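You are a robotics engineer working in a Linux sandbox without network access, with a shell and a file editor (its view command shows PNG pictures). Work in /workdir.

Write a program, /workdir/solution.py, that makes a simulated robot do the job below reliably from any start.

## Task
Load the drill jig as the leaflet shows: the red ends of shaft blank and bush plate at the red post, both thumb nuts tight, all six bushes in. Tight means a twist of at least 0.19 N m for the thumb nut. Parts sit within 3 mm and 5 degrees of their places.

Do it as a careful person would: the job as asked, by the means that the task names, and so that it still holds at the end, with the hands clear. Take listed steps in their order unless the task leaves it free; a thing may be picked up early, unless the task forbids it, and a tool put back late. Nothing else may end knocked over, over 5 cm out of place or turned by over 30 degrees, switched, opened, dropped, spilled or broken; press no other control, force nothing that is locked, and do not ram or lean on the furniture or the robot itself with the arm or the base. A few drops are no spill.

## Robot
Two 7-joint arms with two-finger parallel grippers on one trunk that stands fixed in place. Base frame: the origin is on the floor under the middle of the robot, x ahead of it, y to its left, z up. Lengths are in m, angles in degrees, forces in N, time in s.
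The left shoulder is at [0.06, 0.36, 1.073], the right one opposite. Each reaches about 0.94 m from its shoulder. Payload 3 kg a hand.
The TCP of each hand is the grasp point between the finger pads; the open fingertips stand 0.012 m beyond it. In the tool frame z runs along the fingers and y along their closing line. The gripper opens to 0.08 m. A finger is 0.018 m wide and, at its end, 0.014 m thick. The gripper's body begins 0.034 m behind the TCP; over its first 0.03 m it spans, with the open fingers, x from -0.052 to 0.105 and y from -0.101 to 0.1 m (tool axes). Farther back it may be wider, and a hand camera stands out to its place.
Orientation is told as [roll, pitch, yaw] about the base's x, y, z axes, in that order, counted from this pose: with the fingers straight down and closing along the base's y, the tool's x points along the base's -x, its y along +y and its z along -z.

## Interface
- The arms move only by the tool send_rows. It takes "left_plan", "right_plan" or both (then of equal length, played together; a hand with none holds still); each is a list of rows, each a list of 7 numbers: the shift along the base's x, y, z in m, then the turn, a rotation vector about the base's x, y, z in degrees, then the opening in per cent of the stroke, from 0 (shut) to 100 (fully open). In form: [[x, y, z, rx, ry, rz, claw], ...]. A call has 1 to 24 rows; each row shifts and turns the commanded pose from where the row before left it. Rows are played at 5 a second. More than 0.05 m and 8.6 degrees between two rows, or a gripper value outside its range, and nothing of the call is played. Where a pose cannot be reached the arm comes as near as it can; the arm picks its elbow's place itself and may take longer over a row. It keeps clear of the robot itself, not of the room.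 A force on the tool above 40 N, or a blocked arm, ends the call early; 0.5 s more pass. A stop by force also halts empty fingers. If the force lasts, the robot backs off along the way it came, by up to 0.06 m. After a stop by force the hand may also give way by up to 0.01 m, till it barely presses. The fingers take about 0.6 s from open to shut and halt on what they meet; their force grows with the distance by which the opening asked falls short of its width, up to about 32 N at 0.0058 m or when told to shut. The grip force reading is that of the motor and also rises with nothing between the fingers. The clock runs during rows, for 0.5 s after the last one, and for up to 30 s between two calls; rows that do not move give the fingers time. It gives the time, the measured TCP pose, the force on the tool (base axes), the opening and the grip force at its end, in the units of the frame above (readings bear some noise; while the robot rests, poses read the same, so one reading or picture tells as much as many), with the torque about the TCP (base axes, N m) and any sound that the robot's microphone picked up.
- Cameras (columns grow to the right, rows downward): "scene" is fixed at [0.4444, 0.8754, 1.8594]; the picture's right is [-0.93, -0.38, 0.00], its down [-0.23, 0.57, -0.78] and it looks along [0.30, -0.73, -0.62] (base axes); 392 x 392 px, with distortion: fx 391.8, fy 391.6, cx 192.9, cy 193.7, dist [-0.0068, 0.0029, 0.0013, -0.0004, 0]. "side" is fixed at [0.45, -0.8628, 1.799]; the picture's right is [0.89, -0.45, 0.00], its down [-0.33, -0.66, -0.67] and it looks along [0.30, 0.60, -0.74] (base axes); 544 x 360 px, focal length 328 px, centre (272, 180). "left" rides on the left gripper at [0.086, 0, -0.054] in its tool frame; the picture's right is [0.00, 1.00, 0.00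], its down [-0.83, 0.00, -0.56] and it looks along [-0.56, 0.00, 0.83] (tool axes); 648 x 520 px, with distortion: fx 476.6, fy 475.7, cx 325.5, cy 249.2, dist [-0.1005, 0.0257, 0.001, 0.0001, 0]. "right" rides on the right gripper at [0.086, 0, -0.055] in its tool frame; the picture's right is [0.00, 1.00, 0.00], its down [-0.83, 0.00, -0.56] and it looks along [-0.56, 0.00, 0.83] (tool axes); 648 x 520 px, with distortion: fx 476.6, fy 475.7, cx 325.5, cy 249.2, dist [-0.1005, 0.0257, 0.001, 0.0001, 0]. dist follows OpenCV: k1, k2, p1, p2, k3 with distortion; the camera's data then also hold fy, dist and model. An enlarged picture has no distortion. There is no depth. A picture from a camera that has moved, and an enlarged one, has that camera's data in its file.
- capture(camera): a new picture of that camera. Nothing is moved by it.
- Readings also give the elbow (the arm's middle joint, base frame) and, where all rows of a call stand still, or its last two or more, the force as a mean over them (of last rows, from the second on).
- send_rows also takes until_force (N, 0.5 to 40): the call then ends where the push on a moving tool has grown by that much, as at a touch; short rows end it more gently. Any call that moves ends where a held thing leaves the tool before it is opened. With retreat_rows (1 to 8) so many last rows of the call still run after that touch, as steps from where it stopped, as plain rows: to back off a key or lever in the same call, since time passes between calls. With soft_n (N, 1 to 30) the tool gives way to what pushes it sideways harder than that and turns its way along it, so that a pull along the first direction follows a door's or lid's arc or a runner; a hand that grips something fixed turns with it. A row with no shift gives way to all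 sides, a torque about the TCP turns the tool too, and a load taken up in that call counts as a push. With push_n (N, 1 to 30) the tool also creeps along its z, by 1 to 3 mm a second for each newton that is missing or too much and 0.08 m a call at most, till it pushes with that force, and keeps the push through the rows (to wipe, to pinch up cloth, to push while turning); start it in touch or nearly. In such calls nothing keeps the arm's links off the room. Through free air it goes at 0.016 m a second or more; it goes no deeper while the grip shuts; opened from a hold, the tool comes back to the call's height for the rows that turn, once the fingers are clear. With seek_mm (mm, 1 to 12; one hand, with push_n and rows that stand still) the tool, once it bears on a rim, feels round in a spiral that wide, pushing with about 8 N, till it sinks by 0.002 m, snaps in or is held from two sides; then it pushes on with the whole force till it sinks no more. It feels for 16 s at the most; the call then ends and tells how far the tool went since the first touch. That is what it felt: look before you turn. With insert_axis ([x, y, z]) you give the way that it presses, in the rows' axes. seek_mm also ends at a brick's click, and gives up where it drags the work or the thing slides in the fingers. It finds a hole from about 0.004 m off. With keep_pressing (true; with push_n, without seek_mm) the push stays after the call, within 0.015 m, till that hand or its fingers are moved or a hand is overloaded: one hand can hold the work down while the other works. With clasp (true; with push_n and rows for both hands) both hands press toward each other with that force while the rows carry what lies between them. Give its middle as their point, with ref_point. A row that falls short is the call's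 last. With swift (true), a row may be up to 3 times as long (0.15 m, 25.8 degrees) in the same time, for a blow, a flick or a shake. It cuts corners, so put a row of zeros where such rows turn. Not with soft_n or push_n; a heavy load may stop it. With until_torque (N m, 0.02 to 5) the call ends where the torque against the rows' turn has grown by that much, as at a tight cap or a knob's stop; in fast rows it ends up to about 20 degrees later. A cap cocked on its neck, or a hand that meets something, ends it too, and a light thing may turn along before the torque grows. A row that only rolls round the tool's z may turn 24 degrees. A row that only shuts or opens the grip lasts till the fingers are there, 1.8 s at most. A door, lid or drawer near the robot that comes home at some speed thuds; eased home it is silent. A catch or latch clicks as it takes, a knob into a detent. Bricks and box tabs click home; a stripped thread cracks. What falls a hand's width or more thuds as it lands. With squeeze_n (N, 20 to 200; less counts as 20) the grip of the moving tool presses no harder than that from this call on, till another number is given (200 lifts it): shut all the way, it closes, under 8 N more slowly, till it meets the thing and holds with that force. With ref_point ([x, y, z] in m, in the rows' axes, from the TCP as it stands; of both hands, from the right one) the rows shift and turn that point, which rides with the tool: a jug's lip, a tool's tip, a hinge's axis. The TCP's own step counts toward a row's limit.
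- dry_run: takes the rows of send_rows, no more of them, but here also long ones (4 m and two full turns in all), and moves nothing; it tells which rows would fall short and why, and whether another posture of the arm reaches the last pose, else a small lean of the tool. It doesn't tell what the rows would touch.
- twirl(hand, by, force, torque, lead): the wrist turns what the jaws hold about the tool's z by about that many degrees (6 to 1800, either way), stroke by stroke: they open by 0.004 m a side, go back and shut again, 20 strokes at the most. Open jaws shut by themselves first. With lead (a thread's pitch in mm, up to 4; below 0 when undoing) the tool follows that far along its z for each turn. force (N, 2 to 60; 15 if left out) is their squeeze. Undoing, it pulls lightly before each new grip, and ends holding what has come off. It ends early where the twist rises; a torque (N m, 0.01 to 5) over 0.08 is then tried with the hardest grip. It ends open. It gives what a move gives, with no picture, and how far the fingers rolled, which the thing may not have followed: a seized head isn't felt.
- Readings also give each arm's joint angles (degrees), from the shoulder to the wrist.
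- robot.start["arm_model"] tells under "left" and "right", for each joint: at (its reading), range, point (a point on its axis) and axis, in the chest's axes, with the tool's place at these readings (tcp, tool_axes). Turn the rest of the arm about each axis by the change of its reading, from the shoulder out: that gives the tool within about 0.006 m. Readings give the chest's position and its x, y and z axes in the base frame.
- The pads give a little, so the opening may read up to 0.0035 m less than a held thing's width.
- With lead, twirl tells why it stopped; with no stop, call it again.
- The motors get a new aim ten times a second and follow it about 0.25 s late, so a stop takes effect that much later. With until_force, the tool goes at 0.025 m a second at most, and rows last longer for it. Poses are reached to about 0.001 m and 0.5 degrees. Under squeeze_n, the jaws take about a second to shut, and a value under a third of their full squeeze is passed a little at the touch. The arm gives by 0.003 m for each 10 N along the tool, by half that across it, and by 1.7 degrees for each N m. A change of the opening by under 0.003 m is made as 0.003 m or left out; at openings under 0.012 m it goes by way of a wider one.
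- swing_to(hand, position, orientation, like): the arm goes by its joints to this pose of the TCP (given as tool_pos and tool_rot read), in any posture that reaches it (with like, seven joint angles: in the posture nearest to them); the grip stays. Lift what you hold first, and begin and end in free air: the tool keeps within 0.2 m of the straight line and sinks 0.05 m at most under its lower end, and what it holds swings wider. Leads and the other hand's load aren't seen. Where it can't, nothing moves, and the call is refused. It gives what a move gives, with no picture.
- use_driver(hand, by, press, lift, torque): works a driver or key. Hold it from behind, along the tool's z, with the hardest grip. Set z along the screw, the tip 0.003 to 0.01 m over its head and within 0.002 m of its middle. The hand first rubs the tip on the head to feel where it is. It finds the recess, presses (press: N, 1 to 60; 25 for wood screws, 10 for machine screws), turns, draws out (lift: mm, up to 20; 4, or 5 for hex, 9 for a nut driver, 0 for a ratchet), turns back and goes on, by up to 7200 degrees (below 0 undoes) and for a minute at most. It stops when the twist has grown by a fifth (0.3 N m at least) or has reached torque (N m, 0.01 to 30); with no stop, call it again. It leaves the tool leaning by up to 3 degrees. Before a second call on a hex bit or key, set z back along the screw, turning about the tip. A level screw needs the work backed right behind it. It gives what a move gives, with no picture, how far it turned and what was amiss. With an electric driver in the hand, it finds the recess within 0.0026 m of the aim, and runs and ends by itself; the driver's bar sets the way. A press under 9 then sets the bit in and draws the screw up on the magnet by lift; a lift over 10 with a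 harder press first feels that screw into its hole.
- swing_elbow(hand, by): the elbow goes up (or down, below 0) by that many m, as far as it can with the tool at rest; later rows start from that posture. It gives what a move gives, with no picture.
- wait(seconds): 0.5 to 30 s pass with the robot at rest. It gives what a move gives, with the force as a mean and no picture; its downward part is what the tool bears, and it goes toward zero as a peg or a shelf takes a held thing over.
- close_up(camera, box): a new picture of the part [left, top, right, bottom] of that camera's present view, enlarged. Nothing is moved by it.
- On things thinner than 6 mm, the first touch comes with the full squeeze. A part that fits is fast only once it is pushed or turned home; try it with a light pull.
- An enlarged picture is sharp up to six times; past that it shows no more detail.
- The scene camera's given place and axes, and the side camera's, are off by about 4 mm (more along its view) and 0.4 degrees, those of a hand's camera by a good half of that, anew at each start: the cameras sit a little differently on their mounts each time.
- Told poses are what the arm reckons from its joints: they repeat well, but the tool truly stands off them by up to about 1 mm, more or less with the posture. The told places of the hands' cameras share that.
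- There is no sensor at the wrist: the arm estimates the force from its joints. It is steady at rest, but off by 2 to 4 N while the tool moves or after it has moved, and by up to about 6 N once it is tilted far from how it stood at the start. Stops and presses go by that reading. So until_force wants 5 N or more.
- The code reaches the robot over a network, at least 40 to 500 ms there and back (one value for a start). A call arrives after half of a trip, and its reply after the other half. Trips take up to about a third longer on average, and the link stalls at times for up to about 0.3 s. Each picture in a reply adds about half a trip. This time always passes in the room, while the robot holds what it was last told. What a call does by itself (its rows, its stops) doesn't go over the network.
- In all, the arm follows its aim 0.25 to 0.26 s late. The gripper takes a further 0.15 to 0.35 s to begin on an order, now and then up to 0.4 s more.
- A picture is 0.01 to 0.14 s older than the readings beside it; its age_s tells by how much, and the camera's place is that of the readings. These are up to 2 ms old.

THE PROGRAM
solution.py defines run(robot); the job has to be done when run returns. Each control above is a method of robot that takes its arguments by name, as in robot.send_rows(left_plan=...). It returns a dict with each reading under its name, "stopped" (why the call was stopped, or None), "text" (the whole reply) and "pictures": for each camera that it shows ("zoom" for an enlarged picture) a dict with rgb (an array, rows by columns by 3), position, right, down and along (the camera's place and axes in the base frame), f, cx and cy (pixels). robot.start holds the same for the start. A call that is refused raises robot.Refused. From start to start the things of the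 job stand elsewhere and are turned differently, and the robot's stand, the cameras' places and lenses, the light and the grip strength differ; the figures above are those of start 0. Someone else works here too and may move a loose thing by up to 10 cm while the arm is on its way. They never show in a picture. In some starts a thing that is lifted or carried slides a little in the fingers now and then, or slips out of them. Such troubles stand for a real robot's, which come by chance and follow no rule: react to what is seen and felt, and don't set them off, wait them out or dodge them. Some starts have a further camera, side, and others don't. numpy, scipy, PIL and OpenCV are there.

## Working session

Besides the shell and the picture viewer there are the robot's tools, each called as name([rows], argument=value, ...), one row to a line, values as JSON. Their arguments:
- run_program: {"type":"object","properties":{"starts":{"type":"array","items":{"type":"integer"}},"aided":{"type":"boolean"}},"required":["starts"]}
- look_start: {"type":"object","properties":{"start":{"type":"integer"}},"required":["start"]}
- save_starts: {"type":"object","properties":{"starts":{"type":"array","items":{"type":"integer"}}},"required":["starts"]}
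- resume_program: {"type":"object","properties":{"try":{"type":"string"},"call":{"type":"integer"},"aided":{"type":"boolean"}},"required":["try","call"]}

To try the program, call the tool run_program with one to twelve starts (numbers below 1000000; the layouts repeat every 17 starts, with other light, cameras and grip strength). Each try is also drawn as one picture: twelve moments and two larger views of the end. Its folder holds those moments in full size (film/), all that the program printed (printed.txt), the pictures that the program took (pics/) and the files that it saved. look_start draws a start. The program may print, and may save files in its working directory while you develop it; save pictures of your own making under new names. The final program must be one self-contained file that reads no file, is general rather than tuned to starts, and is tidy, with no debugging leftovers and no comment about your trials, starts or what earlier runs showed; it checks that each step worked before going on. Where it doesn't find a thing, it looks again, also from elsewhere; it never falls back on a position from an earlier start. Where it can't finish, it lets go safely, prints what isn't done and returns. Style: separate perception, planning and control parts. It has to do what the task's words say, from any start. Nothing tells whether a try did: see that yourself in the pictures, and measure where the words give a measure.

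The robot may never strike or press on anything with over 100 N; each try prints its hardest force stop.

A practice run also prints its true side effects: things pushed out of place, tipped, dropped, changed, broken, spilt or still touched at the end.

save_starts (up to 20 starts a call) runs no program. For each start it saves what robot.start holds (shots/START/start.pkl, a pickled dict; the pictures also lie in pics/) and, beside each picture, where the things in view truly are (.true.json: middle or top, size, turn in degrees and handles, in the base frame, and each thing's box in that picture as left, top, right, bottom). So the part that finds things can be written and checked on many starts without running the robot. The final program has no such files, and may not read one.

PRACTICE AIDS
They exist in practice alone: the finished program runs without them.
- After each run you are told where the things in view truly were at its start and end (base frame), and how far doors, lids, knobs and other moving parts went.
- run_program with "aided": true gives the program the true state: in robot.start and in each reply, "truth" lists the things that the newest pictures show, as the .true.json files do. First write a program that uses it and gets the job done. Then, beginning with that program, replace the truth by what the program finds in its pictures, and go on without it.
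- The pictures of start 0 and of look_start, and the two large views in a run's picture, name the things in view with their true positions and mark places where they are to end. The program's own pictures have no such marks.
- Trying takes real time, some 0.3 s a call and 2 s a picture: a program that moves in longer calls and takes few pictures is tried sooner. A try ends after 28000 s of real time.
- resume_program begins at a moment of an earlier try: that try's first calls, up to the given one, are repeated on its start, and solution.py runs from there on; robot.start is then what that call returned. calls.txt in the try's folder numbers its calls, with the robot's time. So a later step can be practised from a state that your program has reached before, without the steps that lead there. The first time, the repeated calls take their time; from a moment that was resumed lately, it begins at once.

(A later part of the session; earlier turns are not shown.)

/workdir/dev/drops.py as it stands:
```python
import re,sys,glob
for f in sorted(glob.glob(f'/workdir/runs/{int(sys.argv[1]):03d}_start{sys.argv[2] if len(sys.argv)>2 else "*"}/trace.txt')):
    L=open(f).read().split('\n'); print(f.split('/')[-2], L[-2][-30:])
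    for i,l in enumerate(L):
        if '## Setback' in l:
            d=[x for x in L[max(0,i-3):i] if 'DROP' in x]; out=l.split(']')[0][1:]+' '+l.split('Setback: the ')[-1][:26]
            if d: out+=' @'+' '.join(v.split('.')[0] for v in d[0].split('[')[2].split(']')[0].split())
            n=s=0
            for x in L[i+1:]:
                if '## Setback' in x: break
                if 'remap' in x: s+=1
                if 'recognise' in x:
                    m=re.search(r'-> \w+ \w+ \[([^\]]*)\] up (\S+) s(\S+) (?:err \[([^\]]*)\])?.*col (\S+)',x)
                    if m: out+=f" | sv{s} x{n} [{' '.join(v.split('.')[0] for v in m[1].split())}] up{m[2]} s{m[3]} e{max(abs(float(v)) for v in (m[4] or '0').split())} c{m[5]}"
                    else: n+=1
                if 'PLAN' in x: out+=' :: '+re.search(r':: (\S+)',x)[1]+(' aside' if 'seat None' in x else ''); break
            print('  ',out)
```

run_program(starts=[44,48,50,51], aided=true)

```text
start 44: the program ran to its end; ended at 2056 s after 777 calls; force stops 0; side effects: none; picture: runs/024_start44/film.png
truly, at the start (base frame, m): vee block middle [0.481, -0.473, 0.815], turned -8.0 degrees; vee block middle [0.637, -0.429, 0.815], turned -3.0 degrees; shaft blank middle [0.424, -0.23, 0.819], turned 90.0 degrees; bush plate middle [0.487, -0.227, 0.806], turned -91.0 degrees; drill bush middle [0.436, 0.049, 0.81], turned 108.0 degrees; drill bush middle [0.482, 0.068, 0.81], turned -106.0 degrees; drill bush middle [0.547, 0.089, 0.81], turned -8.0 degrees; drill bush middle [0.605, 0.015, 0.81], turned -177.0 degrees; drill bush middle [0.641, -0.175, 0.81], turned 10.0 degrees; drill bush middle [0.606, 0.063, 0.81], turned -110.0 degrees; thumb nut middle [0.423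, -0.041, 0.807], turned -33.0 degrees; thumb nut middle [0.451, -0.41, 0.807], turned -7.0 degrees; idle roller middle [0.722, -0.41, 0.85], turned to 0.0 degrees (shut 0.0, open 360.0); power key of the roller stand middle [0.692, -0.41, 0.821], slid to -0.0 (shut 0.0, open 0.002); yellow plug middle [0.5, 0.126, 0.806], turned -180.0 degrees; driven roller middle [0.748, -0.41, 0.85], turned to 0.0 degrees (shut 0.0, open 360.0)
truly, at the end (base frame, m): vee block middle [0.572, -0.168, 0.825], turned -90.0 degrees; vee block middle [0.572, -0.284, 0.825], turned 90.0 degrees; shaft blank middle [0.572, -0.23, 0.838], turned -90.0 degrees; bush plate middle [0.572, -0.23, 0.849], turned -90.0 degrees; drill bush middle [0.573, -0.302, 0.855], turned 98.0 degrees; drill bush middle [0.572, -0.236, 0.855], turned 179.0 degrees; drill bush middle [0.572, -0.263, 0.855], turned 31.0 degrees; drill bush middle [0.572, -0.209, 0.855], turned 171.0 degrees; drill bush middle [0.572, -0.182, 0.855], turned -89.0 degrees; drill bush middle [0.572, -0.155, 0.855], turned 90.0 degrees; thumb nut middle [0.572, -0.364, 0.862], turned -65.0 degrees; thumb nut middle [0.572, -0.096, 0.862], turned -149.0 degrees; idle roller middle [0.722, -0.41, 0.85], turned to 0.0 degrees (shut 0.0, open 360.0); power key of the roller stand middle [0.692, -0.41, 0.821], slid to -0.0 (shut 0.0, open 0.002); driven roller middle [0.748, -0.41, 0.85], turned to 0.0 degrees (shut 0.0, open 360.0); reject crate middle [0.77, -0.09, 0.837], turned -90.0 degrees
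truly, parts that move: idle roller turns from 0 (shut) to 360 (open) degrees: 0 at the start, 0 to 0 on the way, 0 at the end; power key of the roller stand slides from 0 (shut) to 2 (open) mm: -0 at the start, -0 to -0 on the way, -0 at the end; driven roller turns from 0 (shut) to 360 (open) degrees: 0 at the start, 0 to 0 on the way, 0 at the end; right bench drawer slides from 0 (shut) to 340 (open) mm: 0 at the start, 0 to 0 on the way, 0 at the end
[85] Setback: the vee block slipped out of the fingers.
[117] Setback: the vee block slipped out of the fingers.
[162] Setback: the vee block was thrown.
[298] Setback: the thumb nut was thrown.
[322] Setback: the thumb nut was thrown.
[402] Setback: the thumb nut slipped out of the fingers.
[498] Setback: the drill bush was thrown.
[600] Setback: the drill bush was thrown.
[777] The jig is loaded.

start 48: the program ran to its end; ended at 2033 s after 762 calls; force stops 0; side effects: none; picture: runs/024_start48/film.png
truly, at the start (base frame, m): vee block middle [0.54, -0.519, 0.815], turned -83.0 degrees; vee block middle [0.683, -0.546, 0.815], turned 143.0 degrees; shaft blank middle [0.474, -0.28, 0.819], turned 90.0 degrees; bush plate middle [0.538, -0.28, 0.806], turned -88.0 degrees; drill bush middle [0.577, 0.018, 0.81], turned 141.0 degrees; drill bush middle [0.532, -0.115, 0.808], turned -177.0 degrees; drill bush middle [0.452, -0.001, 0.81], turned 65.0 degrees; drill bush middle [0.622, -0.105, 0.808], turned 179.0 degrees; drill bush middle [0.661, -0.017, 0.81], turned 109.0 degrees; drill bush middle [0.658, 0.029, 0.81], turned 35.0 degrees; thumb nut middle [0.472, -0.068, 0.807], turned 42.0 degrees; thumb nut middle [0.476, -0.448, 0.807], turned -67.0 degrees; green plug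 middle [0.463, 0.071, 0.806], turned -180.0 degrees; red plug middle [0.494, 0.076, 0.806], turned 0.0 degrees; blue plug middle [0.521, 0.071, 0.806], turned -180.0 degrees; yellow plug middle [0.55, 0.076, 0.806], turned -180.0 degrees
truly, at the end (base frame, m): vee block middle [0.622, -0.334, 0.825], turned -90.0 degrees; vee block middle [0.622, -0.218, 0.825], turned 90.0 degrees; shaft blank middle [0.622, -0.28, 0.838], turned -90.0 degrees; bush plate middle [0.622, -0.28, 0.849], turned -90.0 degrees; drill bush middle [0.622, -0.232, 0.855], turned 140.0 degrees; drill bush middle [0.622, -0.286, 0.855], turned 64.0 degrees; drill bush middle [0.622, -0.259, 0.855], turned 65.0 degrees; drill bush middle [0.622, -0.206, 0.855], turned 3.0 degrees; drill bush middle [0.621, -0.314, 0.855], turned 100.0 degrees; drill bush middle [0.621, -0.352, 0.855], turned 172.0 degrees; thumb nut middle [0.622, -0.146, 0.862], turned -103.0 degrees; thumb nut middle [0.622, -0.414, 0.862], turned 15.0 degrees; idle roller middle [0.772, -0.46, 0.85], turned to 0.0 degrees (shut 0.0, open 360.0); power key of the roller stand middle [0.742, -0.46, 0.821], slid to -0.0 (shut 0.0, open 0.002); driven roller middle [0.798, -0.46, 0.85], turned to 0.0 degrees (shut 0.0, open 360.0); reject crate middle [0.82, -0.14, 0.837], turned -90.0 degrees
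truly, parts that move: idle roller turns from 0 (shut) to 360 (open) degrees: 0 at the start, 0 to 0 on the way, 0 at the end; power key of the roller stand slides from 0 (shut) to 2 (open) mm: -0 at the start, -0 to -0 on the way, -0 at the end; driven roller turns from 0 (shut) to 360 (open) degrees: 0 at the start, 0 to 0 on the way, 0 at the end; right bench drawer slides from 0 (shut) to 340 (open) mm: 0 at the start, 0 to 0 on the way, 0 at the end
[152] Setback: the vee block was thrown.
[296] Setback: the thumb nut was thrown.
[359] Setback: the thumb nut was thrown.
[546] Setback: the drill bush slipped out of the fingers.
[633] Setback: the drill bush was thrown.
[762] The jig is loaded.

start 50: the program ran to its end; ended at 2722 s after 943 calls; force stops 1, the hardest at 40 N; side effects: none; picture: runs/024_start50/film.png
truly, at the start (base frame, m): vee block middle [0.574, -0.477, 0.815], turned 83.0 degrees; vee block middle [0.781, -0.428, 0.815], turned -134.0 degrees; shaft blank middle [0.574, -0.23, 0.819], turned 90.0 degrees; bush plate middle [0.632, -0.327, 0.806], turned -89.0 degrees; drill bush middle [0.672, -0.052, 0.81], turned 44.0 degrees; drill bush middle [0.599, 0.066, 0.81], turned -53.0 degrees; drill bush middle [0.754, 0.091, 0.81], turned -78.0 degrees; drill bush middle [0.688, 0.057, 0.81], turned 79.0 degrees; drill bush middle [0.761, -0.021, 0.81], turned 114.0 degrees; drill bush middle [0.637, 0.075, 0.81], turned -5.0 degrees; thumb nut middle [0.562, -0.028, 0.807], turned -81.0 degrees; thumb nut middle [0.547, -0.407, 0.807], turned -134.0 degrees; green plug middle [0.563, 0.121, 0.806], turned 180.0 degrees; red plug middle [0.594, 0.126, 0.806], turned 0.0 degrees; blue plug middle [0.621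, 0.121, 0.806], turned 180.0 degrees; yellow plug middle [0.65, 0.126, 0.806], turned 180.0 degrees
truly, at the end (base frame, m): vee block middle [0.722, -0.284, 0.825], turned 90.0 degrees; vee block middle [0.722, -0.168, 0.825], turned 90.0 degrees; shaft blank middle [0.722, -0.23, 0.838], turned -90.0 degrees; bush plate middle [0.722, -0.23, 0.849], turned -90.0 degrees; drill bush middle [0.723, -0.209, 0.855], turned -46.0 degrees; drill bush middle [0.722, -0.263, 0.855], turned -131.0 degrees; drill bush middle [0.723, -0.301, 0.855], turned -109.0 degrees; drill bush middle [0.722, -0.235, 0.855], turned 79.0 degrees; drill bush middle [0.722, -0.155, 0.855], turned 28.0 degrees; drill bush middle [0.722, -0.181, 0.855], turned -5.0 degrees; thumb nut middle [0.722, -0.096, 0.862], turned 135.0 degrees; thumb nut middle [0.722, -0.364, 0.862], turned -163.0 degrees; idle roller middle [0.871, -0.41, 0.85], turned to 0.0 degrees (shut 0.0, open 360.0); driven roller middle [0.898, -0.41, 0.85], turned to 0.0 degrees (shut 0.0, open 360.0); reject crate middle [0.92, -0.09, 0.837], turned -90.0 degrees
truly, parts that move: power key of the roller stand slides from 0 (shut) to 2 (open) mm: -0 at the start, -0 to -0 on the way, -0 at the end; idle roller turns from 0 (shut) to 360 (open) degrees: 0 at the start, 0 to 0 on the way, 0 at the end; driven roller turns from 0 (shut) to 360 (open) degrees: 0 at the start, 0 to 0 on the way, 0 at the end; right bench drawer slides from 0 (shut) to 340 (open) mm: 0 at the start, 0 to 0 on the way, 0 at the end
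[96] Setback: the vee block was thrown.
[266] Setback: the thumb nut was thrown.
[358] Setback: the thumb nut was thrown.
[532] Setback: the drill bush was thrown.
[621] Setback: the drill bush slipped out of the fingers.
[702] Setback: the drill bush was thrown.
[943] The jig is loaded.

start 51: the program ran to its end; ended at 3018 s after 1216 calls; force stops 0; side effects: none; picture: runs/024_start51/film.png
truly, at the start (base frame, m): vee block middle [0.543, -0.488, 0.815], turned -9.0 degrees; vee block middle [0.632, -0.508, 0.815], turned -13.0 degrees; shaft blank middle [0.474, -0.23, 0.819], turned 90.0 degrees; bush plate middle [0.541, -0.266, 0.806], turned -85.0 degrees; drill bush middle [0.534, 0.01, 0.815], turned -90.0 degrees; drill bush middle [0.489, -0.054, 0.81], turned 127.0 degrees; drill bush middle [0.609, 0.091, 0.81], turned 49.0 degrees; drill bush middle [0.57, -0.026, 0.815], turned -90.0 degrees; drill bush middle [0.662, -0.018, 0.81], turned 115.0 degrees; drill bush middle [0.697, -0.103, 0.81], turned 103.0 degrees; thumb nut middle [0.444, -0.014, 0.807], turned 17.0 degrees; thumb nut middle [0.467, -0.471, 0.807], turned -99.0 degrees; green plug middle [0.463, 0.121, 0.806], turned -180.0 degrees; red plug middle [0.494, 0.126, 0.806], turned 0.0 degrees; blue plug middle [0.521, 0.121, 0.806], turned -180.0 degrees; yellow plug middle [0.55, 0.126, 0.806], turned -180.0 degrees
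truly, at the end (base frame, m): vee block middle [0.622, -0.168, 0.825], turned 90.0 degrees; vee block middle [0.622, -0.284, 0.825], turned -90.0 degrees; shaft blank middle [0.622, -0.229, 0.838], turned -90.0 degrees; bush plate middle [0.622, -0.23, 0.849], turned -90.0 degrees; drill bush middle [0.622, -0.155, 0.855], turned -93.0 degrees; drill bush middle [0.622, -0.182, 0.855], turned 157.0 degrees; drill bush middle [0.622, -0.263, 0.855], turned 34.0 degrees; drill bush middle [0.622, -0.209, 0.855], turned -86.0 degrees; drill bush middle [0.622, -0.302, 0.855], turned 69.0 degrees; drill bush middle [0.622, -0.236, 0.855], turned 14.0 degrees; thumb nut middle [0.622, -0.364, 0.862], turned -35.0 degrees; thumb nut middle [0.622, -0.096, 0.862], turned 180.0 degrees; idle roller middle [0.772, -0.41, 0.85], turned to 0.0 degrees (shut 0.0, open 360.0); power key of the roller stand middle [0.742, -0.41, 0.821], slid to -0.0 (shut 0.0, open 0.002); driven roller middle [0.798, -0.41, 0.85], turned to 0.0 degrees (shut 0.0, open 360.0); reject crate middle [0.82, -0.09, 0.837], turned -90.0 degrees
truly, parts that move: power key of the roller stand slides from 0 (shut) to 2 (open) mm: -0 at the start, -0 to -0 on the way, -0 at the end; idle roller turns from 0 (shut) to 360 (open) degrees: 0 at the start, 0 to 0 on the way, 0 at the end; driven roller turns from 0 (shut) to 360 (open) degrees: 0 at the start, 0 to 0 on the way, 0 at the end; right bench drawer slides from 0 (shut) to 340 (open) mm: 0 at the start, 0 to 0 on the way, 0 at the end
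[87] Setback: the vee block was thrown.
[168] Setback: the vee block is no longer there.
[208] Setback: the vee block slipped out of the fingers.
[273] Setback: the vee block slipped out of the fingers.
[358] Setback: the thumb nut was thrown.
[415] Setback: the thumb nut was thrown.
[668] Setback: the arm can't reach there.
[844] Setback: the drill bush was thrown.
[868] Setback: the drill bush was thrown.
[876] Setback: the arm can't reach there.
[1091] Setback: the arm can't reach there.
[1191] Setback: the drill bush slipped out of the fingers.
[1216] The jig is loaded.
```

```bash
cd /workdir; ls; ls dev; wc -l src/*.py; cd dev; python3 drops.py 24 | head -150
```

```text
build.py
dev
pics
runs
shots
solution.py
src
src_v19
src_v20
src_v21
start0
a.txt
b.txt
bench17.pkl
bench18.pkl
bench19.pkl
bench20.pkl
bench21.pkl
bench22.pkl
bench23.pkl
bench24.pkl
bench25.pkl
bench26.pkl
bench27.pkl
bench28.pkl
bench29.pkl
bench30.pkl
bench31.pkl
bench32.pkl
bench33.pkl
cal.pkl
calls.py
data.py
dbg.py
drop.py
drops.py
ed.py
exp1.py
exp2.py
exp3.py
exp4.py
exp5.py
exp6.py
exp_base.py
geo.py
hm.py
jumps.py
lib.py
lib0.py
lint.py
m1.py
m2.py
m3.pkl
m3.py
m4.py
m5.py
m6.py
mont.py
ov.py
ov0.png
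ov1.png
ov2.png
ov2.py
ov3.png
p1.py
p2.py
p3.py
p4.py
pp.py
q.py
q2.py
q3.py
replay.py
smoke.py
st.py
st_19_4_164.pkl
st_19_4_214.pkl
st_20_11_122.pkl
st_20_13_128.pkl
st_20_13_213.pkl
st_20_3_319.pkl
st_20_3_336.pkl
st_20_4_140.pkl
state.py
sup.py
t.png
t1.png
t2.png
t30.py
t31.py
t32.py
t33.py
t34.py
t35.py
t36.py
t37.py
t38.py
t39.py
t40.py
tr.py
tr.sh
tumble.py
util.py
v1.py
v10.py
v11.py
v12.py
v13.py
v14.py
v15.py
v2.py
v3.py
v4.py
v5.py
v6.py
v7.py
v8.py
v9.py
  110 src/00_head.py
  246 src/10_shapes.py
  231 src/20_view.py
  246 src/30_survey.py
  203 src/40_bench.py
  422 src/50_plan.py
  110 src/60_arm.py
  229 src/70_hand.py
  215 src/80_job.py
 2012 total
024_start44 [777 p196 2056s] end, cpu 352
   85 p37 212s vee block slipped out of t | sv0 x0 [627 -402 815] up-1.00 s0.84 e0.4 c0.83 :: c50.8 aside
   117 p45 296s vee block slipped out of t | sv0 x0 [481 -472 815] up1.00 s0.75 e0.6 c0.95 :: c0.3
   162 p53 409s vee block was thrown. @497 -484 936 | sv1 x1 [410 -446 814] up1.00 s0.87 e0.5 c0.89 :: c4.5
   298 p85 686s thumb nut was thrown. @459 -409 936 | sv0 x0 [477 -414 808] up1.00 s0.93 e1.2 c0.83 :: c0.6
   322 p89 746s thumb nut was thrown. @485 -416 934 | sv0 x0 [486 -416 813] up0.00 s0.94 e0.4 c0.66 :: c0.5
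   402 p101 1076s thumb nut slipped out of t | sv1 x2 [471 -379 808] up1.00 s0.86 e1.1 c0.83 :: c0.5
   498 p126 1437s drill bush was thrown. @497 -92 997 | sv1 x1 [470 -106 808] up0.00 s0.79 e0.2 c0.81 :: c12.8 aside
   600 p153 1681s drill bush was thrown. @493 -94 996 | sv1 x1 [463 -108 807] up0.00 s0.85 e1.2 c0.81 :: c12.9 aside
024_start48 [762 p188 2033s] end, cpu 591
   152 p51 366s vee block was thrown. @638 -519 987 | sv1 x3 [517 -464 817] up0.00 s0.85 e1.0 c0.88 :: c19.5
   296 p86 708s thumb nut was thrown. @495 -449 936 | sv0 x0 [518 -456 807] up0.93 s0.79 e1.9 c0.71 :: c0.6
   359 p96 1007s thumb nut was thrown. @495 -137 994 | sv1 x1 [470 -145 806] up-1.00 s0.87 e1.4 c0.79 :: c25.9 aside
   546 p139 1592s drill bush slipped out of  | sv0 x0 [580 -570 808] up-1.00 s0.91 e1.2 c0.92 :: c0.5
   633 p155 1749s drill bush was thrown. @541 -144 991 | sv1 x1 [510 -152 807] up0.00 s0.83 e1.1 c0.79 :: c11.4 aside
024_start50 [943 p254 2722s] end, cpu 592
   96 p37 233s vee block was thrown. @648 -539 990 | sv1 x1 [690 -519 815] up0.00 s0.94 e1.4 c0.88 :: c13.1 aside
   266 p76 633s thumb nut was thrown. @593 -87 977 | sv1 x1 [566 -94 807] up-1.00 s0.69 e1.5 c0.75 :: c26.8 aside
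   358 p103 881s thumb nut was thrown. @593 -89 979 | sv1 x1 [562 -98 807] up-1.00 s0.90 e1.0 c0.76 :: c26.7 aside
   532 p138 1614s drill bush was thrown. @603 -85 988 | sv0 x0 [605 -84 808] up0.00 s0.88 e0.6 c0.83 :: c10.4 aside
   621 p154 1859s drill bush slipped out of  | sv1 x1 [647 -287 809] up1.00 s0.93 e1.0 c0.79 :: c5.8
   702 p177 2033s drill bush was thrown. @600 -83 979 :: c0.7
024_start51 [1216 p270 3018s] end, cpu 756
   87 p37 209s vee block was thrown. @632 -509 977 | sv1 x1 [581 -477 815] up-0.06 s0.90 e1.1 c0.87 :: c46.6 aside
   168 p65 454s vee block is no longer the | sv0 x0 [532 -486 814] up1.00 s0.97 e0.5 c0.96 :: c0.1
   208 p73 539s vee block slipped out of t | sv1 x1 [569 -481 814] up0.05 s0.99 e0.7 c0.98 :: c20.0 aside
   273 p96 702s vee block slipped out of t | sv0 x0 [602 -534 814] up1.00 s0.96 e0.9 c0.88 :: c4.5
   358 p112 862s thumb nut was thrown. @491 -474 930 | sv1 x1 [466 -461 807] up-1.00 s0.93 e0.6 c0.82 :: c0.5
   415 p131 1002s thumb nut was thrown. @536 -103 933 | sv0 x0 [535 -102 812] up0.00 s0.96 e0.3 c0.54 :: c6.8 aside
   668 p170 1877s arm can't reach there. :: c1.6
   844 p190 2139s drill bush was thrown. @633 -37 948 | sv0 x0 [633 -39 809] up0.99 s0.93 e0.7 c0.95 :: c10.8
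   868 p194 2202s drill bush was thrown. @627 -36 876 | sv0 x0 [630 -36 807] up-0.01 s0.87 e0.7 c0.93 :: c45.7 aside
   876 p196 2251s arm can't reach there. | sv1 x0 [630 -36 807] up0.00 s0.87 e1.0 c0.92 :: c56.1 aside
   1091 p231 2707s arm can't reach there. | sv0 x0 [520 -102 807] up0.36 s0.91 e0.4 c0.77 :: c6.5
   1191 p264 2970s drill bush slipped out of  | sv0 x0 [608 91 809] up1.00 s0.87 e0.8 c0.80 :: c3.1
```

```bash
cd /workdir; cat src/00_head.py src/10_shapes.py src/20_view.py
```

```text
"""Load the drill jig: vee blocks, shaft blank, bush plate, thumb nuts, drill bushes.

The right arm does the work and sees with its hand camera; the left arm stands aside.
The file has four parts: the shapes of the things, perception, planning and control,
followed by the job itself. Lengths are in metres and angles in degrees.
"""

import copy
import math
from dataclasses import dataclass
from functools import cached_property
from itertools import product

import cv2
import numpy as np
from scipy import ndimage
from scipy.spatial.transform import Rotation

MM = 0.001
X, Y, Z = np.eye(3)


# ======================================================================================
# Geometry
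# ======================================================================================

def unit(v):
    v = np.asarray(v, float)
    return v / np.maximum(np.linalg.norm(v, axis=-1, keepdims=True), 1e-12)


def norm(v):
    return float(np.linalg.norm(v))


def turn(axis, degrees):
    return cv2.Rodrigues(np.asarray(axis, float) * math.radians(degrees))[0]


def turn_vector(rot):
    return Rotation.from_matrix(rot).as_rotvec(degrees=True)


def heading(v):
    return np.degrees(np.arctan2(v[..., 1], v[..., 0]))


def angle_between(a, b):
    return math.degrees(math.acos(np.clip(unit(a) @ unit(b), -1, 1)))


def wrap(degrees, period=360.0):
    return (degrees + period / 2) % period - period / 2


def shortest_turn(a, b):
    """The smallest rotation that takes direction a to direction b."""
    axis = np.cross(a, b)
    return turn(unit(axis) if norm(axis) > 1e-9 else X, angle_between(a, b))


class Pose:
    """A place and an orientation, or a stack of them; the columns of rot are the thing's own axes."""

    def __init__(self, pos, rot=None):
        self.pos = np.array(pos, float)
        self.rot = np.eye(3) if rot is None else np.array(rot, float)

    def __call__(self, points):
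        return np.asarray(points, float) @ self.rot.T + self.pos

    def each(self, points):
        """The points as each pose of a stack carries them."""
        return points @ self.rot.transpose(0, 2, 1) + self.pos[:, None]

    def __getitem__(self, index):
        return Pose(self.pos[index], self.rot[index])

    def __matmul__(self, other):
        return Pose(self(other.pos), self.rot @ other.rot)

    def inverse(self):
        return Pose(-self.rot.T @ self.pos, self.rot.T)

    def local(self, points):
        return (np.asarray(points, float) - self.pos) @ self.rot

    def shifted(self, shift):
        return Pose(self.pos + shift, self.rot)

    def axis(self, index):
        return self.rot[..., index]


def angle_apart(a, b):
    return norm(turn_vector(a.rot @ b.rot.T))


FINGERS_DOWN = np.diag([-1.0, 1.0, -1.0])


def hand_rot(yaw, tilt=0.0, roll=0.0):
    """The tool's axes. Tilt turns about the closing line and, above zero, raises the camera."""
    return turn(Z, yaw) @ turn(Y, tilt) @ turn(X, roll) @ FINGERS_DOWN


def hand_angles(rot):
    return Rotation.from_matrix(rot @ FINGERS_DOWN).as_euler("ZYX", degrees=True)


# ======================================================================================
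# Shapes of the things
#
# Each thing has its origin in the middle of its underside (the shaft: on its axis), z up,
# and, if it has a red end, x toward that end.
# ======================================================================================

POST_X = 134 * MM
POCKET_X = (53.7 * MM, -61.7 * MM)
POCKET_FLOOR, DECK_TOP, SHOULDER_TOP, STUD_TOP = 10 * MM, 16 * MM, 43 * MM, 68 * MM
SHAFT_LEVEL, PLATE_TOP = 38.1 * MM, 55 * MM
THREAD_LENGTH, THREAD_PITCH = 8 * MM, 1.25 * MM
PLATE_HALF, PLATE_HEIGHT = (149 * MM, 16 * MM), 12 * MM
BUSH_HOLE_X = tuple(x * MM for x in (-75, -48, -21, 6, 33, 72))
VEE_HALF, VEE_HEIGHT, GROOVE = (15 * MM, 18 * MM), 30 * MM, 9 * MM
SHAFT_HALF, SHAFT_RADIUS = 125 * MM, 5 * MM
NUT_RADIUS, NUT_HEIGHT, HUB_RADIUS, HUB_HEIGHT = 13 * MM, 14 * MM, 8 * MM, 4 * MM
HEAD_RADIUS, SHANK_RADIUS, SHANK_LENGTH, BUSH_HEIGHT = 8 * MM, 4.4 * MM, 10 * MM, 20 * MM
RACK_HALF, RACK_HEIGHT = (52 * MM, 34 * MM), 15 * MM
RACK_HOLES = [(x * MM, y * MM) for x in (-36, 0, 36) for y in (-18, 18)]


def line(a, b, step=2.5 * MM):
    """Points along a straight edge, clear of its corners, with their directions."""
    a, b = np.asarray(a, float), np.asarray(b, float)
    count = max(2, int(norm(b - a) / step))
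    share = 0.06 + 0.88 * (np.arange(count) + 0.5) / count
    return a + share[:, None] * (b - a), np.tile(unit(b - a), (count, 1))


def frame(x0, x1, y0, y1, z, step=2.5 * MM):
    corners = [(x0, y0, z), (x1, y0, z), (x1, y1, z), (x0, y1, z)]
    return [line(corners[i - 1], corners[i], step) for i in range(4)]


def circle(centre, radius, count=16, toward=None):
    """Points round a circle about z; with toward, only the part that faces that place."""
    angle = np.arange(count) * 2 * np.pi / count
    out = np.stack([np.cos(angle), np.sin(angle), 0 * angle], axis=1)
    if toward is not None:
        out = out[out @ (toward - centre) > radius]
    return np.asarray(centre) + radius * out, np.cross(Z, out)


def flanks(x, radius, z0, z1, eye, step=2 * MM):
    """The two outline edges of an upright cylinder at (x, 0), as seen from eye."""
    to_eye = (eye - x * X) * [1, 1, 0]
    near = radius / max(norm(to_eye), 1e-9)
    if near > 0.7:
        return []
    ahead, aside = unit(to_eye), np.cross(Z, unit(to_eye)) * math.sqrt(1 - near ** 2)
    feet = [x * X + radius * (near * ahead + side * aside) for side in (1, -1)]
    return [line(foot + z0 * Z, foot + z1 * Z, step) for foot in feet]


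def prism(profile, half_length, eye, step=2 * MM):
    """The edges that eye sees of a body drawn out along x from an anticlockwise (y, z) profile."""
    corners = np.array([(0, y, z) for y, z in profile])
    sides = np.roll(corners, -1, axis=0) - corners
    facing = np.einsum("ij,ij->i", np.cross(sides, X), eye - corners) > 0
    edges = []
    for i, corner in enumerate(corners):
        outer = np.cross(sides[i - 1], sides[i])[0] > 0
        if (facing[i - 1] or facing[i]) if outer else (facing[i - 1] and facing[i]):
            edges.append(line(corner - half_length * X, corner + half_length * X, step))
        for end in (1, -1):
            if facing[i] or end * eye[0] > half_length:
                start = corner + end * half_length * X
                edges.append(line(start, start + sides[i], step))
    return edges


def post_edges(eye):
    edges = []
    for x in (POST_X, -POST_X):
        edges += flanks(x, 8 * MM, DECK_TOP + 2 * MM, SHOULDER_TOP - 2 * MM, eye)
        edges += flanks(x, 4 * MM, SHOULDER_TOP + 2 * MM, STUD_TOP - 2 * MM, eye)
        edges.append(circle((x, 0, STUD_TOP - 0.4 * MM), 3 * MM, 12))
    return edges


def jig_edges(eye):
    edges = post_edges(eye) + frame(112 * MM, 145 * MM, -27 * MM, -11 * MM, DECK_TOP, 4 * MM)
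    for x in POCKET_X:
        edges += frame(x - 15.5 * MM, x + 15.5 * MM, -18.5 * MM, 18.5 * MM, DECK_TOP - 1 * MM, 4 * MM)
    for x in (151 * MM, -151 * MM):
        edges += [circle((x, y, 12 * MM), 4.2 * MM, 8) for y in (26 * MM, -26 * MM)]
    return edges


def plate_edges(eye):
    (x, y), z = PLATE_HALF, PLATE_HEIGHT
    edges = frame(-x, x, -y, y, z, 8 * MM)
    edges += [line((band, -y, z), (band, y, z), 4 * MM) for band in (92 * MM, 116 * MM)]
    edges += [circle((hole, 0, z), 4.55 * MM, 14) for hole in BUSH_HOLE_X]
    return edges + [circle((hole, 0, z), 4.15 * MM, 14) for hole in (POST_X, -POST_X)]


def vee_edges(eye):
    (x, y), z = VEE_HALF, VEE_HEIGHT
    profile = [(-y, 0), (y, 0), (y, z), (GROOVE, z), (0, z - GROOVE), (-GROOVE, z), (-y, z)]
    return prism(profile, x, eye)


def shaft_edges(eye):
    along_x = turn(Y, 90)
    eye = along_x.T @ eye
    edges = flanks(0, SHAFT_RADIUS, -112 * MM, 94 * MM, eye, 4 * MM)
    edges += flanks(0, 4 * MM, 96 * MM, SHAFT_HALF, eye)
    edges += [circle(95 * MM * Z, 4.5 * MM, 24, eye)]
    edges += [circle(end * SHAFT_HALF * Z, 3.6 * MM, 24, eye) for end in (1, -1)]
    return [(points @ along_x.T, ways @ along_x.T) for points, ways in edges]


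def rack_edges(eye):
    (x, y), z = RACK_HALF, RACK_HEIGHT
    return frame(-x, x, -y, y, z, 5 * MM) + [circle((*hole, z), 5.1 * MM, 10) for hole in RACK_HOLES]


def face_edges(z, radii, side, eye):
    """Circles on a round thing's end face, which looks up (side 1) or down (side -1)."""
    if side * (eye[2] - z) < 0.1 * norm(eye):
        return [circle(z * Z, radii[0], 32, eye)]
    return [circle(z * Z, radius, max(12, round(4 * radius / MM))) for radius in radii]


def nut_edges(eye):
    edges = flanks(0, NUT_RADIUS, HUB_HEIGHT + 1 * MM, NUT_HEIGHT - 1 * MM, eye, 1.3 * MM)
    rise = (eye[2] - HUB_HEIGHT) / max(norm(eye[:2]), 1e-6)
    if rise > -0.8:
        edges += face_edges(NUT_HEIGHT, (12 * MM, 4.7 * MM), 1, eye)
    if rise < 0.3:
        edges += flanks(0, HUB_RADIUS, 0.5 * MM, HUB_HEIGHT - 1 * MM, eye, 0.8 * MM)
        edges += face_edges(0, (7.6 * MM, 4.7 * MM), -1, eye) + face_edges(HUB_HEIGHT, (12 * MM,), -1, eye)
    return edges


def bush_edges(eye):
    edges = flanks(0, HEAD_RADIUS, SHANK_LENGTH + 1 * MM, BUSH_HEIGHT - 1 * MM, eye, 1 * MM)
    rise = (eye[2] - SHANK_LENGTH) / max(norm(eye[:2]), 1e-6)
    if rise > 1.2:
        edges += [circle(BUSH_HEIGHT * Z, 7.35 * MM, 28), circle(18.4 * MM * Z, 1.45 * MM, 20)]
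    else:
        edges += face_edges(BUSH_HEIGHT, (7.3 * MM, 3 * MM), 1, eye)
    bare = SHANK_LENGTH - 1 * MM - max(rise, 0) * 6.7 * MM
    if bare > 3 * MM:
        edges += flanks(0, SHANK_RADIUS, 1 * MM, bare, eye, 1 * MM)
    if rise < 1.2:
        edges += face_edges(0, (3.55 * MM, 1.45 * MM), -1, eye) + face_edges(SHANK_LENGTH, (7.4 * MM,), -1, eye)
    return edges


def spread(low, high, step):
    return np.linspace(low, high, math.ceil((high - low) / step) + 1)


def block(low, high, step=1.4 * MM):
    """Points on the faces of a box."""
    points = np.stack(np.meshgrid(*map(spread, low, high, [step] * 3)), axis=-1).reshape(-1, 3)
    return points[np.any((points == low) | (points == high), axis=1)]


def disc(radius, inner=0.0, step=1.4 * MM):
    rings = [circle(0 * Z, r, max(1, math.ceil(2 * np.pi * r / step)))[0] for r in spread(inner, radius, step)]
    return np.vstack(rings)


def drum(radius, z0, z1, step=1.4 * MM):
    """Points on the faces of an upright cylinder."""
    face, rim = disc(radius, 0, step), disc(radius, radius, step)
    return np.vstack([face + z0 * Z, face + z1 * Z] + [rim + z * Z for z in spread(z0, z1, step)])


def slab(half, height):
    return block((-half[0], -half[1], 0), (*half, height))


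def jig_skin():
    post = np.vstack([drum(8 * MM, DECK_TOP, SHOULDER_TOP), drum(4 * MM, SHOULDER_TOP, STUD_TOP)])
    base, deck = slab((155 * MM, 33 * MM), 12.5 * MM), slab((147 * MM, 30 * MM), DECK_TOP)
    return np.vstack([base, deck, post + POST_X * X, post - POST_X * X])


def vee_skin():
    points = slab(VEE_HALF, VEE_HEIGHT)
    points[:, 2] = np.minimum(points[:, 2], VEE_HEIGHT - GROOVE + np.abs(points[:, 1]))
    return points


def blocks(*boxes_mm, step=1.4 * MM):
    return np.vstack([block(*np.array(box) * MM, step) for box in boxes_mm])


@dataclass(eq=False)
class Kind:
    """What is known of a kind of thing.

    rests lists the ways it can lie on the bench, the usual one first: each as its axes and the
    height of its middle. spins are the turns about its own z that leave it as it was. Let go with
    its axes at one of the slants, it tips over to the next way to lie.
    """
    name: str
    edges: object
    skin: np.ndarray
    middle: np.ndarray
    rests: list
    spins: tuple = (0,)
    slants: tuple = ()

    @cached_property
    def size(self):
        """How far it reaches from its middle along any of its axes."""
        return np.abs(self.skin - self.middle).max()

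    @cached_property
    def ways_to_let_go(self):
        return self.rests + [(rot, ((self.middle - self.skin) @ rot[2]).max()) for rot in self.slants]


UPRIGHT, HEAD_DOWN, ANY_SPIN = np.eye(3), turn(Y, 180), tuple(range(0, 360, 10))
JIG = Kind("jig", jig_edges, jig_skin(), DECK_TOP / 2 * Z, [(UPRIGHT, DECK_TOP / 2)])
RACK = Kind("rack", rack_edges, slab(RACK_HALF, RACK_HEIGHT), RACK_HEIGHT / 2 * Z,
            [(UPRIGHT, RACK_HEIGHT / 2)], (0, 180))
PLATE = Kind("bush plate", plate_edges, slab(PLATE_HALF, PLATE_HEIGHT), PLATE_HEIGHT / 2 * Z,
             [(UPRIGHT, PLATE_HEIGHT / 2)])
SHAFT = Kind("shaft blank", shaft_edges, drum(SHAFT_RADIUS, -SHAFT_HALF, SHAFT_HALF) @ turn(Y, 90).T, 0 * Z,
             [(UPRIGHT, 19 * MM), (UPRIGHT, SHAFT_RADIUS)])
VEE = Kind("vee block", vee_edges, vee_skin(), VEE_HEIGHT / 2 * Z,
           [(UPRIGHT, VEE_HEIGHT / 2), (turn(X, 90), VEE_HALF[1]), (turn(Y, 90), VEE_HALF[0]),
            (HEAD_DOWN, VEE_HEIGHT / 2)], (0, 180), (turn(X, 15), turn(Y, 15), turn(X, 105)))
NUT = Kind("thumb nut", nut_edges,
           np.vstack([drum(HUB_RADIUS, 0, HUB_HEIGHT), drum(NUT_RADIUS, HUB_HEIGHT, NUT_HEIGHT)]),
           NUT_HEIGHT / 2 * Z,
           [(UPRIGHT, NUT_HEIGHT / 2), (turn(Y, 90), NUT_RADIUS), (HEAD_DOWN, NUT_HEIGHT / 2)], ANY_SPIN,
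           (turn(Y, 21), turn(Y, 104)))
BUSH = Kind("drill bush", bush_edges,
            np.vstack([drum(SHANK_RADIUS, 0, SHANK_LENGTH), drum(HEAD_RADIUS, SHANK_LENGTH, BUSH_HEIGHT)]),
            BUSH_HEIGHT / 2 * Z,
            [(UPRIGHT, BUSH_HEIGHT / 2), (turn(Y, 90), HEAD_RADIUS), (turn(Y, 69), 7.4 * MM),
             (HEAD_DOWN, BUSH_HEIGHT / 2)], ANY_SPIN, (turn(Y, 111),))
CRADLE = Kind("cradle", None, blocks(((-76, -14, 0), (76, 14, 7)), ((63, -14, 7), (76, 14, 22)),
                                     ((-76, -14, 7), (-63, 14, 22))), 0 * Z, [])
STAND = Kind("roller stand", None, blocks(((-19, -111, 23), (170, 111, 23)), ((17, -90, 64), (75, 90, 64)),
                                          ((45, -115, 100), (170, -85, 100)), ((88, -115, 100), (170, 70, 100))),
             0 * Z, [])
SMALL_KINDS = (VEE, NUT, BUSH)
# ======================================================================================
# Perception: the hand camera and the fitting of edges
# ======================================================================================

class Camera:
    """The hand camera's lens and its place on the tool, which calibration corrects."""

    def __init__(self, picture, tool):
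        self.lens = picture
        self.size = np.array(picture["rgb"].shape[1::-1])
        self.told = tool.inverse() @ Pose(picture["position"], self.axes(picture))
        self.mount = Pose(self.told.pos, self.told.rot)

    @staticmethod
    def axes(picture):
        told = np.stack([picture["right"], picture["down"], picture["along"]], axis=1)
        return Rotation.from_matrix(told).as_matrix()

    def tool_to_see(self, point, rot, distance):
        """The tool pose with these axes from which point is in the middle of the picture."""
        return Pose(point - rot @ (self.mount.pos + distance * self.mount.axis(2)), rot)

    def box_round(self, tool, points, most_zoom=4.0):
        """The part of the camera's view to enlarge so that it shows these points."""
        pixels = to_pixels(self.lens, (tool @ self.mount).local(points))
        low, high = pixels.min(axis=0), pixels.max(axis=0)
        half = self.size / 2 * np.clip(((high - low) / self.size).max(), 1 / most_zoom, 1)
        middle = np.clip((low + high) / 2, half, self.size - half)
        return [int(v) for v in (*(middle - half), *(middle + half))]


def to_pixels(lens, points):
    depth = np.maximum(points[..., 2], 1e-4)
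    x, y = np.clip(points[..., 0] / depth, -1.5, 1.5), np.clip(points[..., 1] / depth, -1.5, 1.5)
    if lens.get("dist") is not None:
        k1, k2, p1, p2, k3 = lens["dist"]
        r2 = x * x + y * y
        gain = 1 + r2 * (k1 + r2 * (k2 + r2 * k3))
        x, y = (x * gain + 2 * p1 * x * y + p2 * (r2 + 2 * x * x),
                y * gain + 2 * p2 * x * y + p1 * (r2 + 2 * y * y))
    return np.stack([lens["f"] * x + lens["cx"], lens.get("fy", lens["f"]) * y + lens["cy"]], axis=-1)


def sample(image, pixels):
    """The image's values at an array of pixel places with two leading dimensions."""
    pixels = pixels.astype(np.float32)
    return cv2.remap(image, pixels[..., 0], pixels[..., 1], cv2.INTER_LINEAR)


def finger_boxes(gap):
    """Low and high corners, in the tool's axes, of boxes that hold the two fingers."""
    parts = [((-9.3, -0.5, -8), (9.3, 15, 12)), ((-10, 7, -17), (10, 22, -8)),
             ((-11, 10, -36), (11, 27, -17))]
    boxes = []
    for part in parts:
        corners = np.array(part) * MM + gap / 2 * Y
        boxes += [corners, np.sort(corners * [1, -1, 1], axis=0)]
    return boxes


BENCH, RED, BLUE, BRASS, PLAIN, DARK, BRIGHT = range(7)


def colour_classes(image):
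    """For each pixel, from 0 to 1: is it the bench's green, red, blue, brass, none of these, and so on."""
    red, green, blue = np.moveaxis(image + 4, 2, 0)

    def lead(value, rival, least, full):
        return np.clip(((value - rival) / value - least) / (full - least), 0, 1)

    greenness = 1 - np.maximum(red, blue) / green
    on_bench = greenness > 0.12
    usual, level = (np.median(greenness[on_bench]), np.median(green[on_bench])) if on_bench.any() else (0.2, 150)
    bench = lead(green, np.maximum(red, blue), 0.35 * usual, 0.6 * usual)
    reds = lead(red, np.maximum(green, blue), 0.25, 0.4)
    blues = lead(blue, np.maximum(red, green), 0.12, 0.22)
    brass = lead(np.minimum(red, green), blue, 0.15, 0.3) * (1 - bench) * (1 - reds)
    plain = 1 - np.maximum.reduce([bench, reds, blues, brass])
    bright = np.clip((np.minimum(red, green) / level - 0.8) / 0.35, 0, 1)
    return np.stack([bench, reds, blues, brass, plain, plain * (1 - bright), plain * bright], axis=2)


class View:
    """One picture of the hand camera, with the tool's pose and opening when it was taken."""

    def __init__(self, picture, camera, tool_pos, gap):
        self.lens, self.camera, self.gap = picture, camera, gap
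        self.tool = Pose(tool_pos, camera.axes(picture) @ camera.told.rot.T)
        self.image = cv2.GaussianBlur(picture["rgb"].astype(np.float32), (0, 0), 0.8)
        self.size = np.array(self.image.shape[1::-1])

    @property
    def pose(self):
        return self.tool @ self.camera.mount

    @cached_property
    def colours(self):
        """The colour classes and, as a last layer, where the picture shows more than a finger."""
        clear = np.ones(self.image.shape[:2], np.float32)
        for box in finger_boxes(self.gap):
            corners = to_pixels(self.lens, self.camera.mount.local(block(*box, 20 * MM)))
            cv2.fillConvexPoly(clear, cv2.convexHull(corners.astype(np.int32)), 0)
        clear = cv2.erode(clear, np.ones((9, 9)))[..., None]
        return np.concatenate([colour_classes(self.image) * clear, clear], axis=2).astype(np.float32)

    def project(self, points):
        return to_pixels(self.lens, self.pose.local(points))

    def shows(self, points, border=3):
        """Which points are inside the picture and not behind a finger."""
        pixels = self.project(points)
        shown = np.all((pixels > border) & (pixels < self.size - 1 - border), axis=-1)
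        eye = self.camera.mount.pos
        rays = self.tool.local(points) - eye
        rays[np.abs(rays) < 1e-9] = 1e-9
        for low, high in finger_boxes(self.gap):
            a, b = (low - eye) / rays, (high - eye) / rays
            enters, leaves = np.minimum(a, b).max(axis=-1), np.maximum(a, b).min(axis=-1)
            shown &= (enters > leaves) | (enters > 1)
        return shown

    def match_edges(self, points, ways, reach):
        """Look across each model edge, reach metres each way, for an edge in the picture.

        Gives how far off that edge is (m; nan if there is none), and how fast a shift of the
        point along each of the base's axes moves the model edge across itself.
        """
        pixels = self.project(points)
        along = unit(self.project(points + 0.1 * MM * ways) - pixels)
        across = along[:, ::-1] * [1, -1]
        scale = self.lens["f"] / self.pose.local(points)[:, 2]
        slopes = np.stack([((self.project(points + 0.1 * MM * e) - pixels) * across).sum(axis=1)
                           for e in (X, Y, Z)], axis=1) / (0.1 * MM * scale[:, None])
        span = max(reach * np.median(scale), 1.5)
        steps = np.arange(-round(2 * span) - 2, round(2 * span) + 3) * 0.5
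        middle = pixels[:, None] + steps[None, :, None] * across[:, None]
        left, right = (sample(self.image, middle + side * along[:, None]) for side in (-1, 1))
        profile = (left + right + sample(self.image, middle)) / 3
        level = np.sqrt(profile.mean(axis=2)[:, 1:-1] + 20) / 10
        strength = np.linalg.norm(profile[:, 2:] - profile[:, :-2], axis=2) / level
        crosswise = np.linalg.norm(right - left, axis=2)[:, 2:-2] / 2 / level[:, 1:-1]
        before, at, after = strength[:, :-2], strength[:, 1:-1], strength[:, 2:]
        is_edge = (at >= before) & (at > after) & (at > 3) & (at > 1.5 * crosswise)
        score = np.where(is_edge, np.sqrt(at) * np.exp(-(steps[2:-2] / span) ** 2), 0)
        best = np.arange(len(points)), score.argmax(axis=1)
        curve = np.minimum(before[best] - 2 * at[best] + after[best], -1e-6)
        offset = steps[2:-2][best[1]] + 0.25 * (before[best] - after[best]) / curve
        return np.where(score[best] > 0, offset / scale, np.nan), slopes


# How far from the model's edges a fit looks for the picture's, round by round.
FINE_MM = (2, 1.2, 0.8, 0.5)
COARSE_MM = (4, 3, *FINE_MM)


def in_si(step):
    """Three shifts in mm and three turns in degrees, as metres and radians."""
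    return np.array(step) * ([MM] * 3 + [math.pi / 180] * 3)


class Body:
    """A shape with a pose to be fitted.

    slack says how far the pose may be off: three shifts (mm) and three turns (degrees),
    along the columns of axes and about pivot, a point of the shape.
    """

    def __init__(self, edges, pose, slack, axes=np.eye(3), pivot=(0, 0, 0), hidden=None):
        self.edges, self.pose, self.axes, self.pivot, self.hidden = edges, pose, axes, pivot, hidden
        self.slack = in_si(slack)
        self.support, self.seen = 0.0, 0

    def edges_in(self, view):
        edges = self.edges(self.pose.local(view.pose.pos)) + [np.empty((2, 0, 3))]
        points, ways = map(np.vstack, zip(*edges))
        points, ways = self.pose(points), ways @ self.pose.rot.T
        shown = view.shows(points)
        if self.hidden is not None:
            shown &= ~self.hidden(view.pose.pos, points)
        return points[shown], ways[shown]


def nudged(pose, step, axes, pivot):
    rot = Rotation.from_rotvec(axes @ step[3:]).as_matrix()
    return Pose(pivot + rot @ (pose.pos - pivot) + axes @ step[:3], rot @ pose.rot)


def fit_bodies(views, bodies, reaches_mm, calibrate=False):
    """Move the bodies (and, to calibrate, the camera's mount) till their edges meet the pictures'.

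    Leaves in each body how many edge points were in view and the share of them that fit.
    """
    camera = views[0].camera
    mount_slack = np.array([6 * MM] * 3 + [0.01] * 3) * calibrate
    slack = np.concatenate([body.slack for body in bodies] + [mount_slack])
    moved = np.zeros(len(slack))
    for reach in np.array(reaches_mm) * MM:
        rows, misses, owners = [], [], []
        for view in views:
            for index, body in enumerate(bodies):
                points, ways = body.edges_in(view)
                if len(points) == 0:
                    continue
                miss, slopes = view.match_edges(points, ways, reach)
                row = np.zeros((len(points), len(bodies) + 1, 2, 3))
                arms = points - body.pose(body.pivot)
                row[:, index] = np.stack([slopes, np.cross(arms, slopes)], axis=1) @ body.axes
                arms = points - view.pose.pos
                row[:, -1] = -np.stack([slopes, np.cross(arms, slopes)], axis=1) @ view.tool.rot
                rows.append(row.reshape(len(points), -1) * slack)
                misses.append(miss)
                owners.append(np.full(len(points), index))
        if not rows:
            return
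        rows, misses, owners = np.vstack(rows), np.concatenate(misses), np.concatenate(owners)
        found, misses = np.isfinite(misses), np.nan_to_num(misses)
        step, spread = np.zeros(len(slack)), reach / 3
        for _ in range(5):
            weight = found / (spread ** 2 + (misses - rows @ step) ** 2) / 4
            normal = rows.T @ (rows * weight[:, None]) + np.eye(len(slack))
            step = np.linalg.solve(normal, rows.T @ (weight * misses) - moved)
        moved += step
        fits = found & (np.abs(misses - rows @ step) < 0.35 * MM)
        steps = (step * slack).reshape(-1, 6)
        for index, body in enumerate(bodies):
            body.pose = nudged(body.pose, steps[index], body.axes, body.pose(body.pivot))
            body.seen = int((owners == index).sum())
            body.support = fits[owners == index].sum() / max(body.seen, 1)
        camera.mount = nudged(camera.mount, steps[-1], np.eye(3), camera.mount.pos)
```

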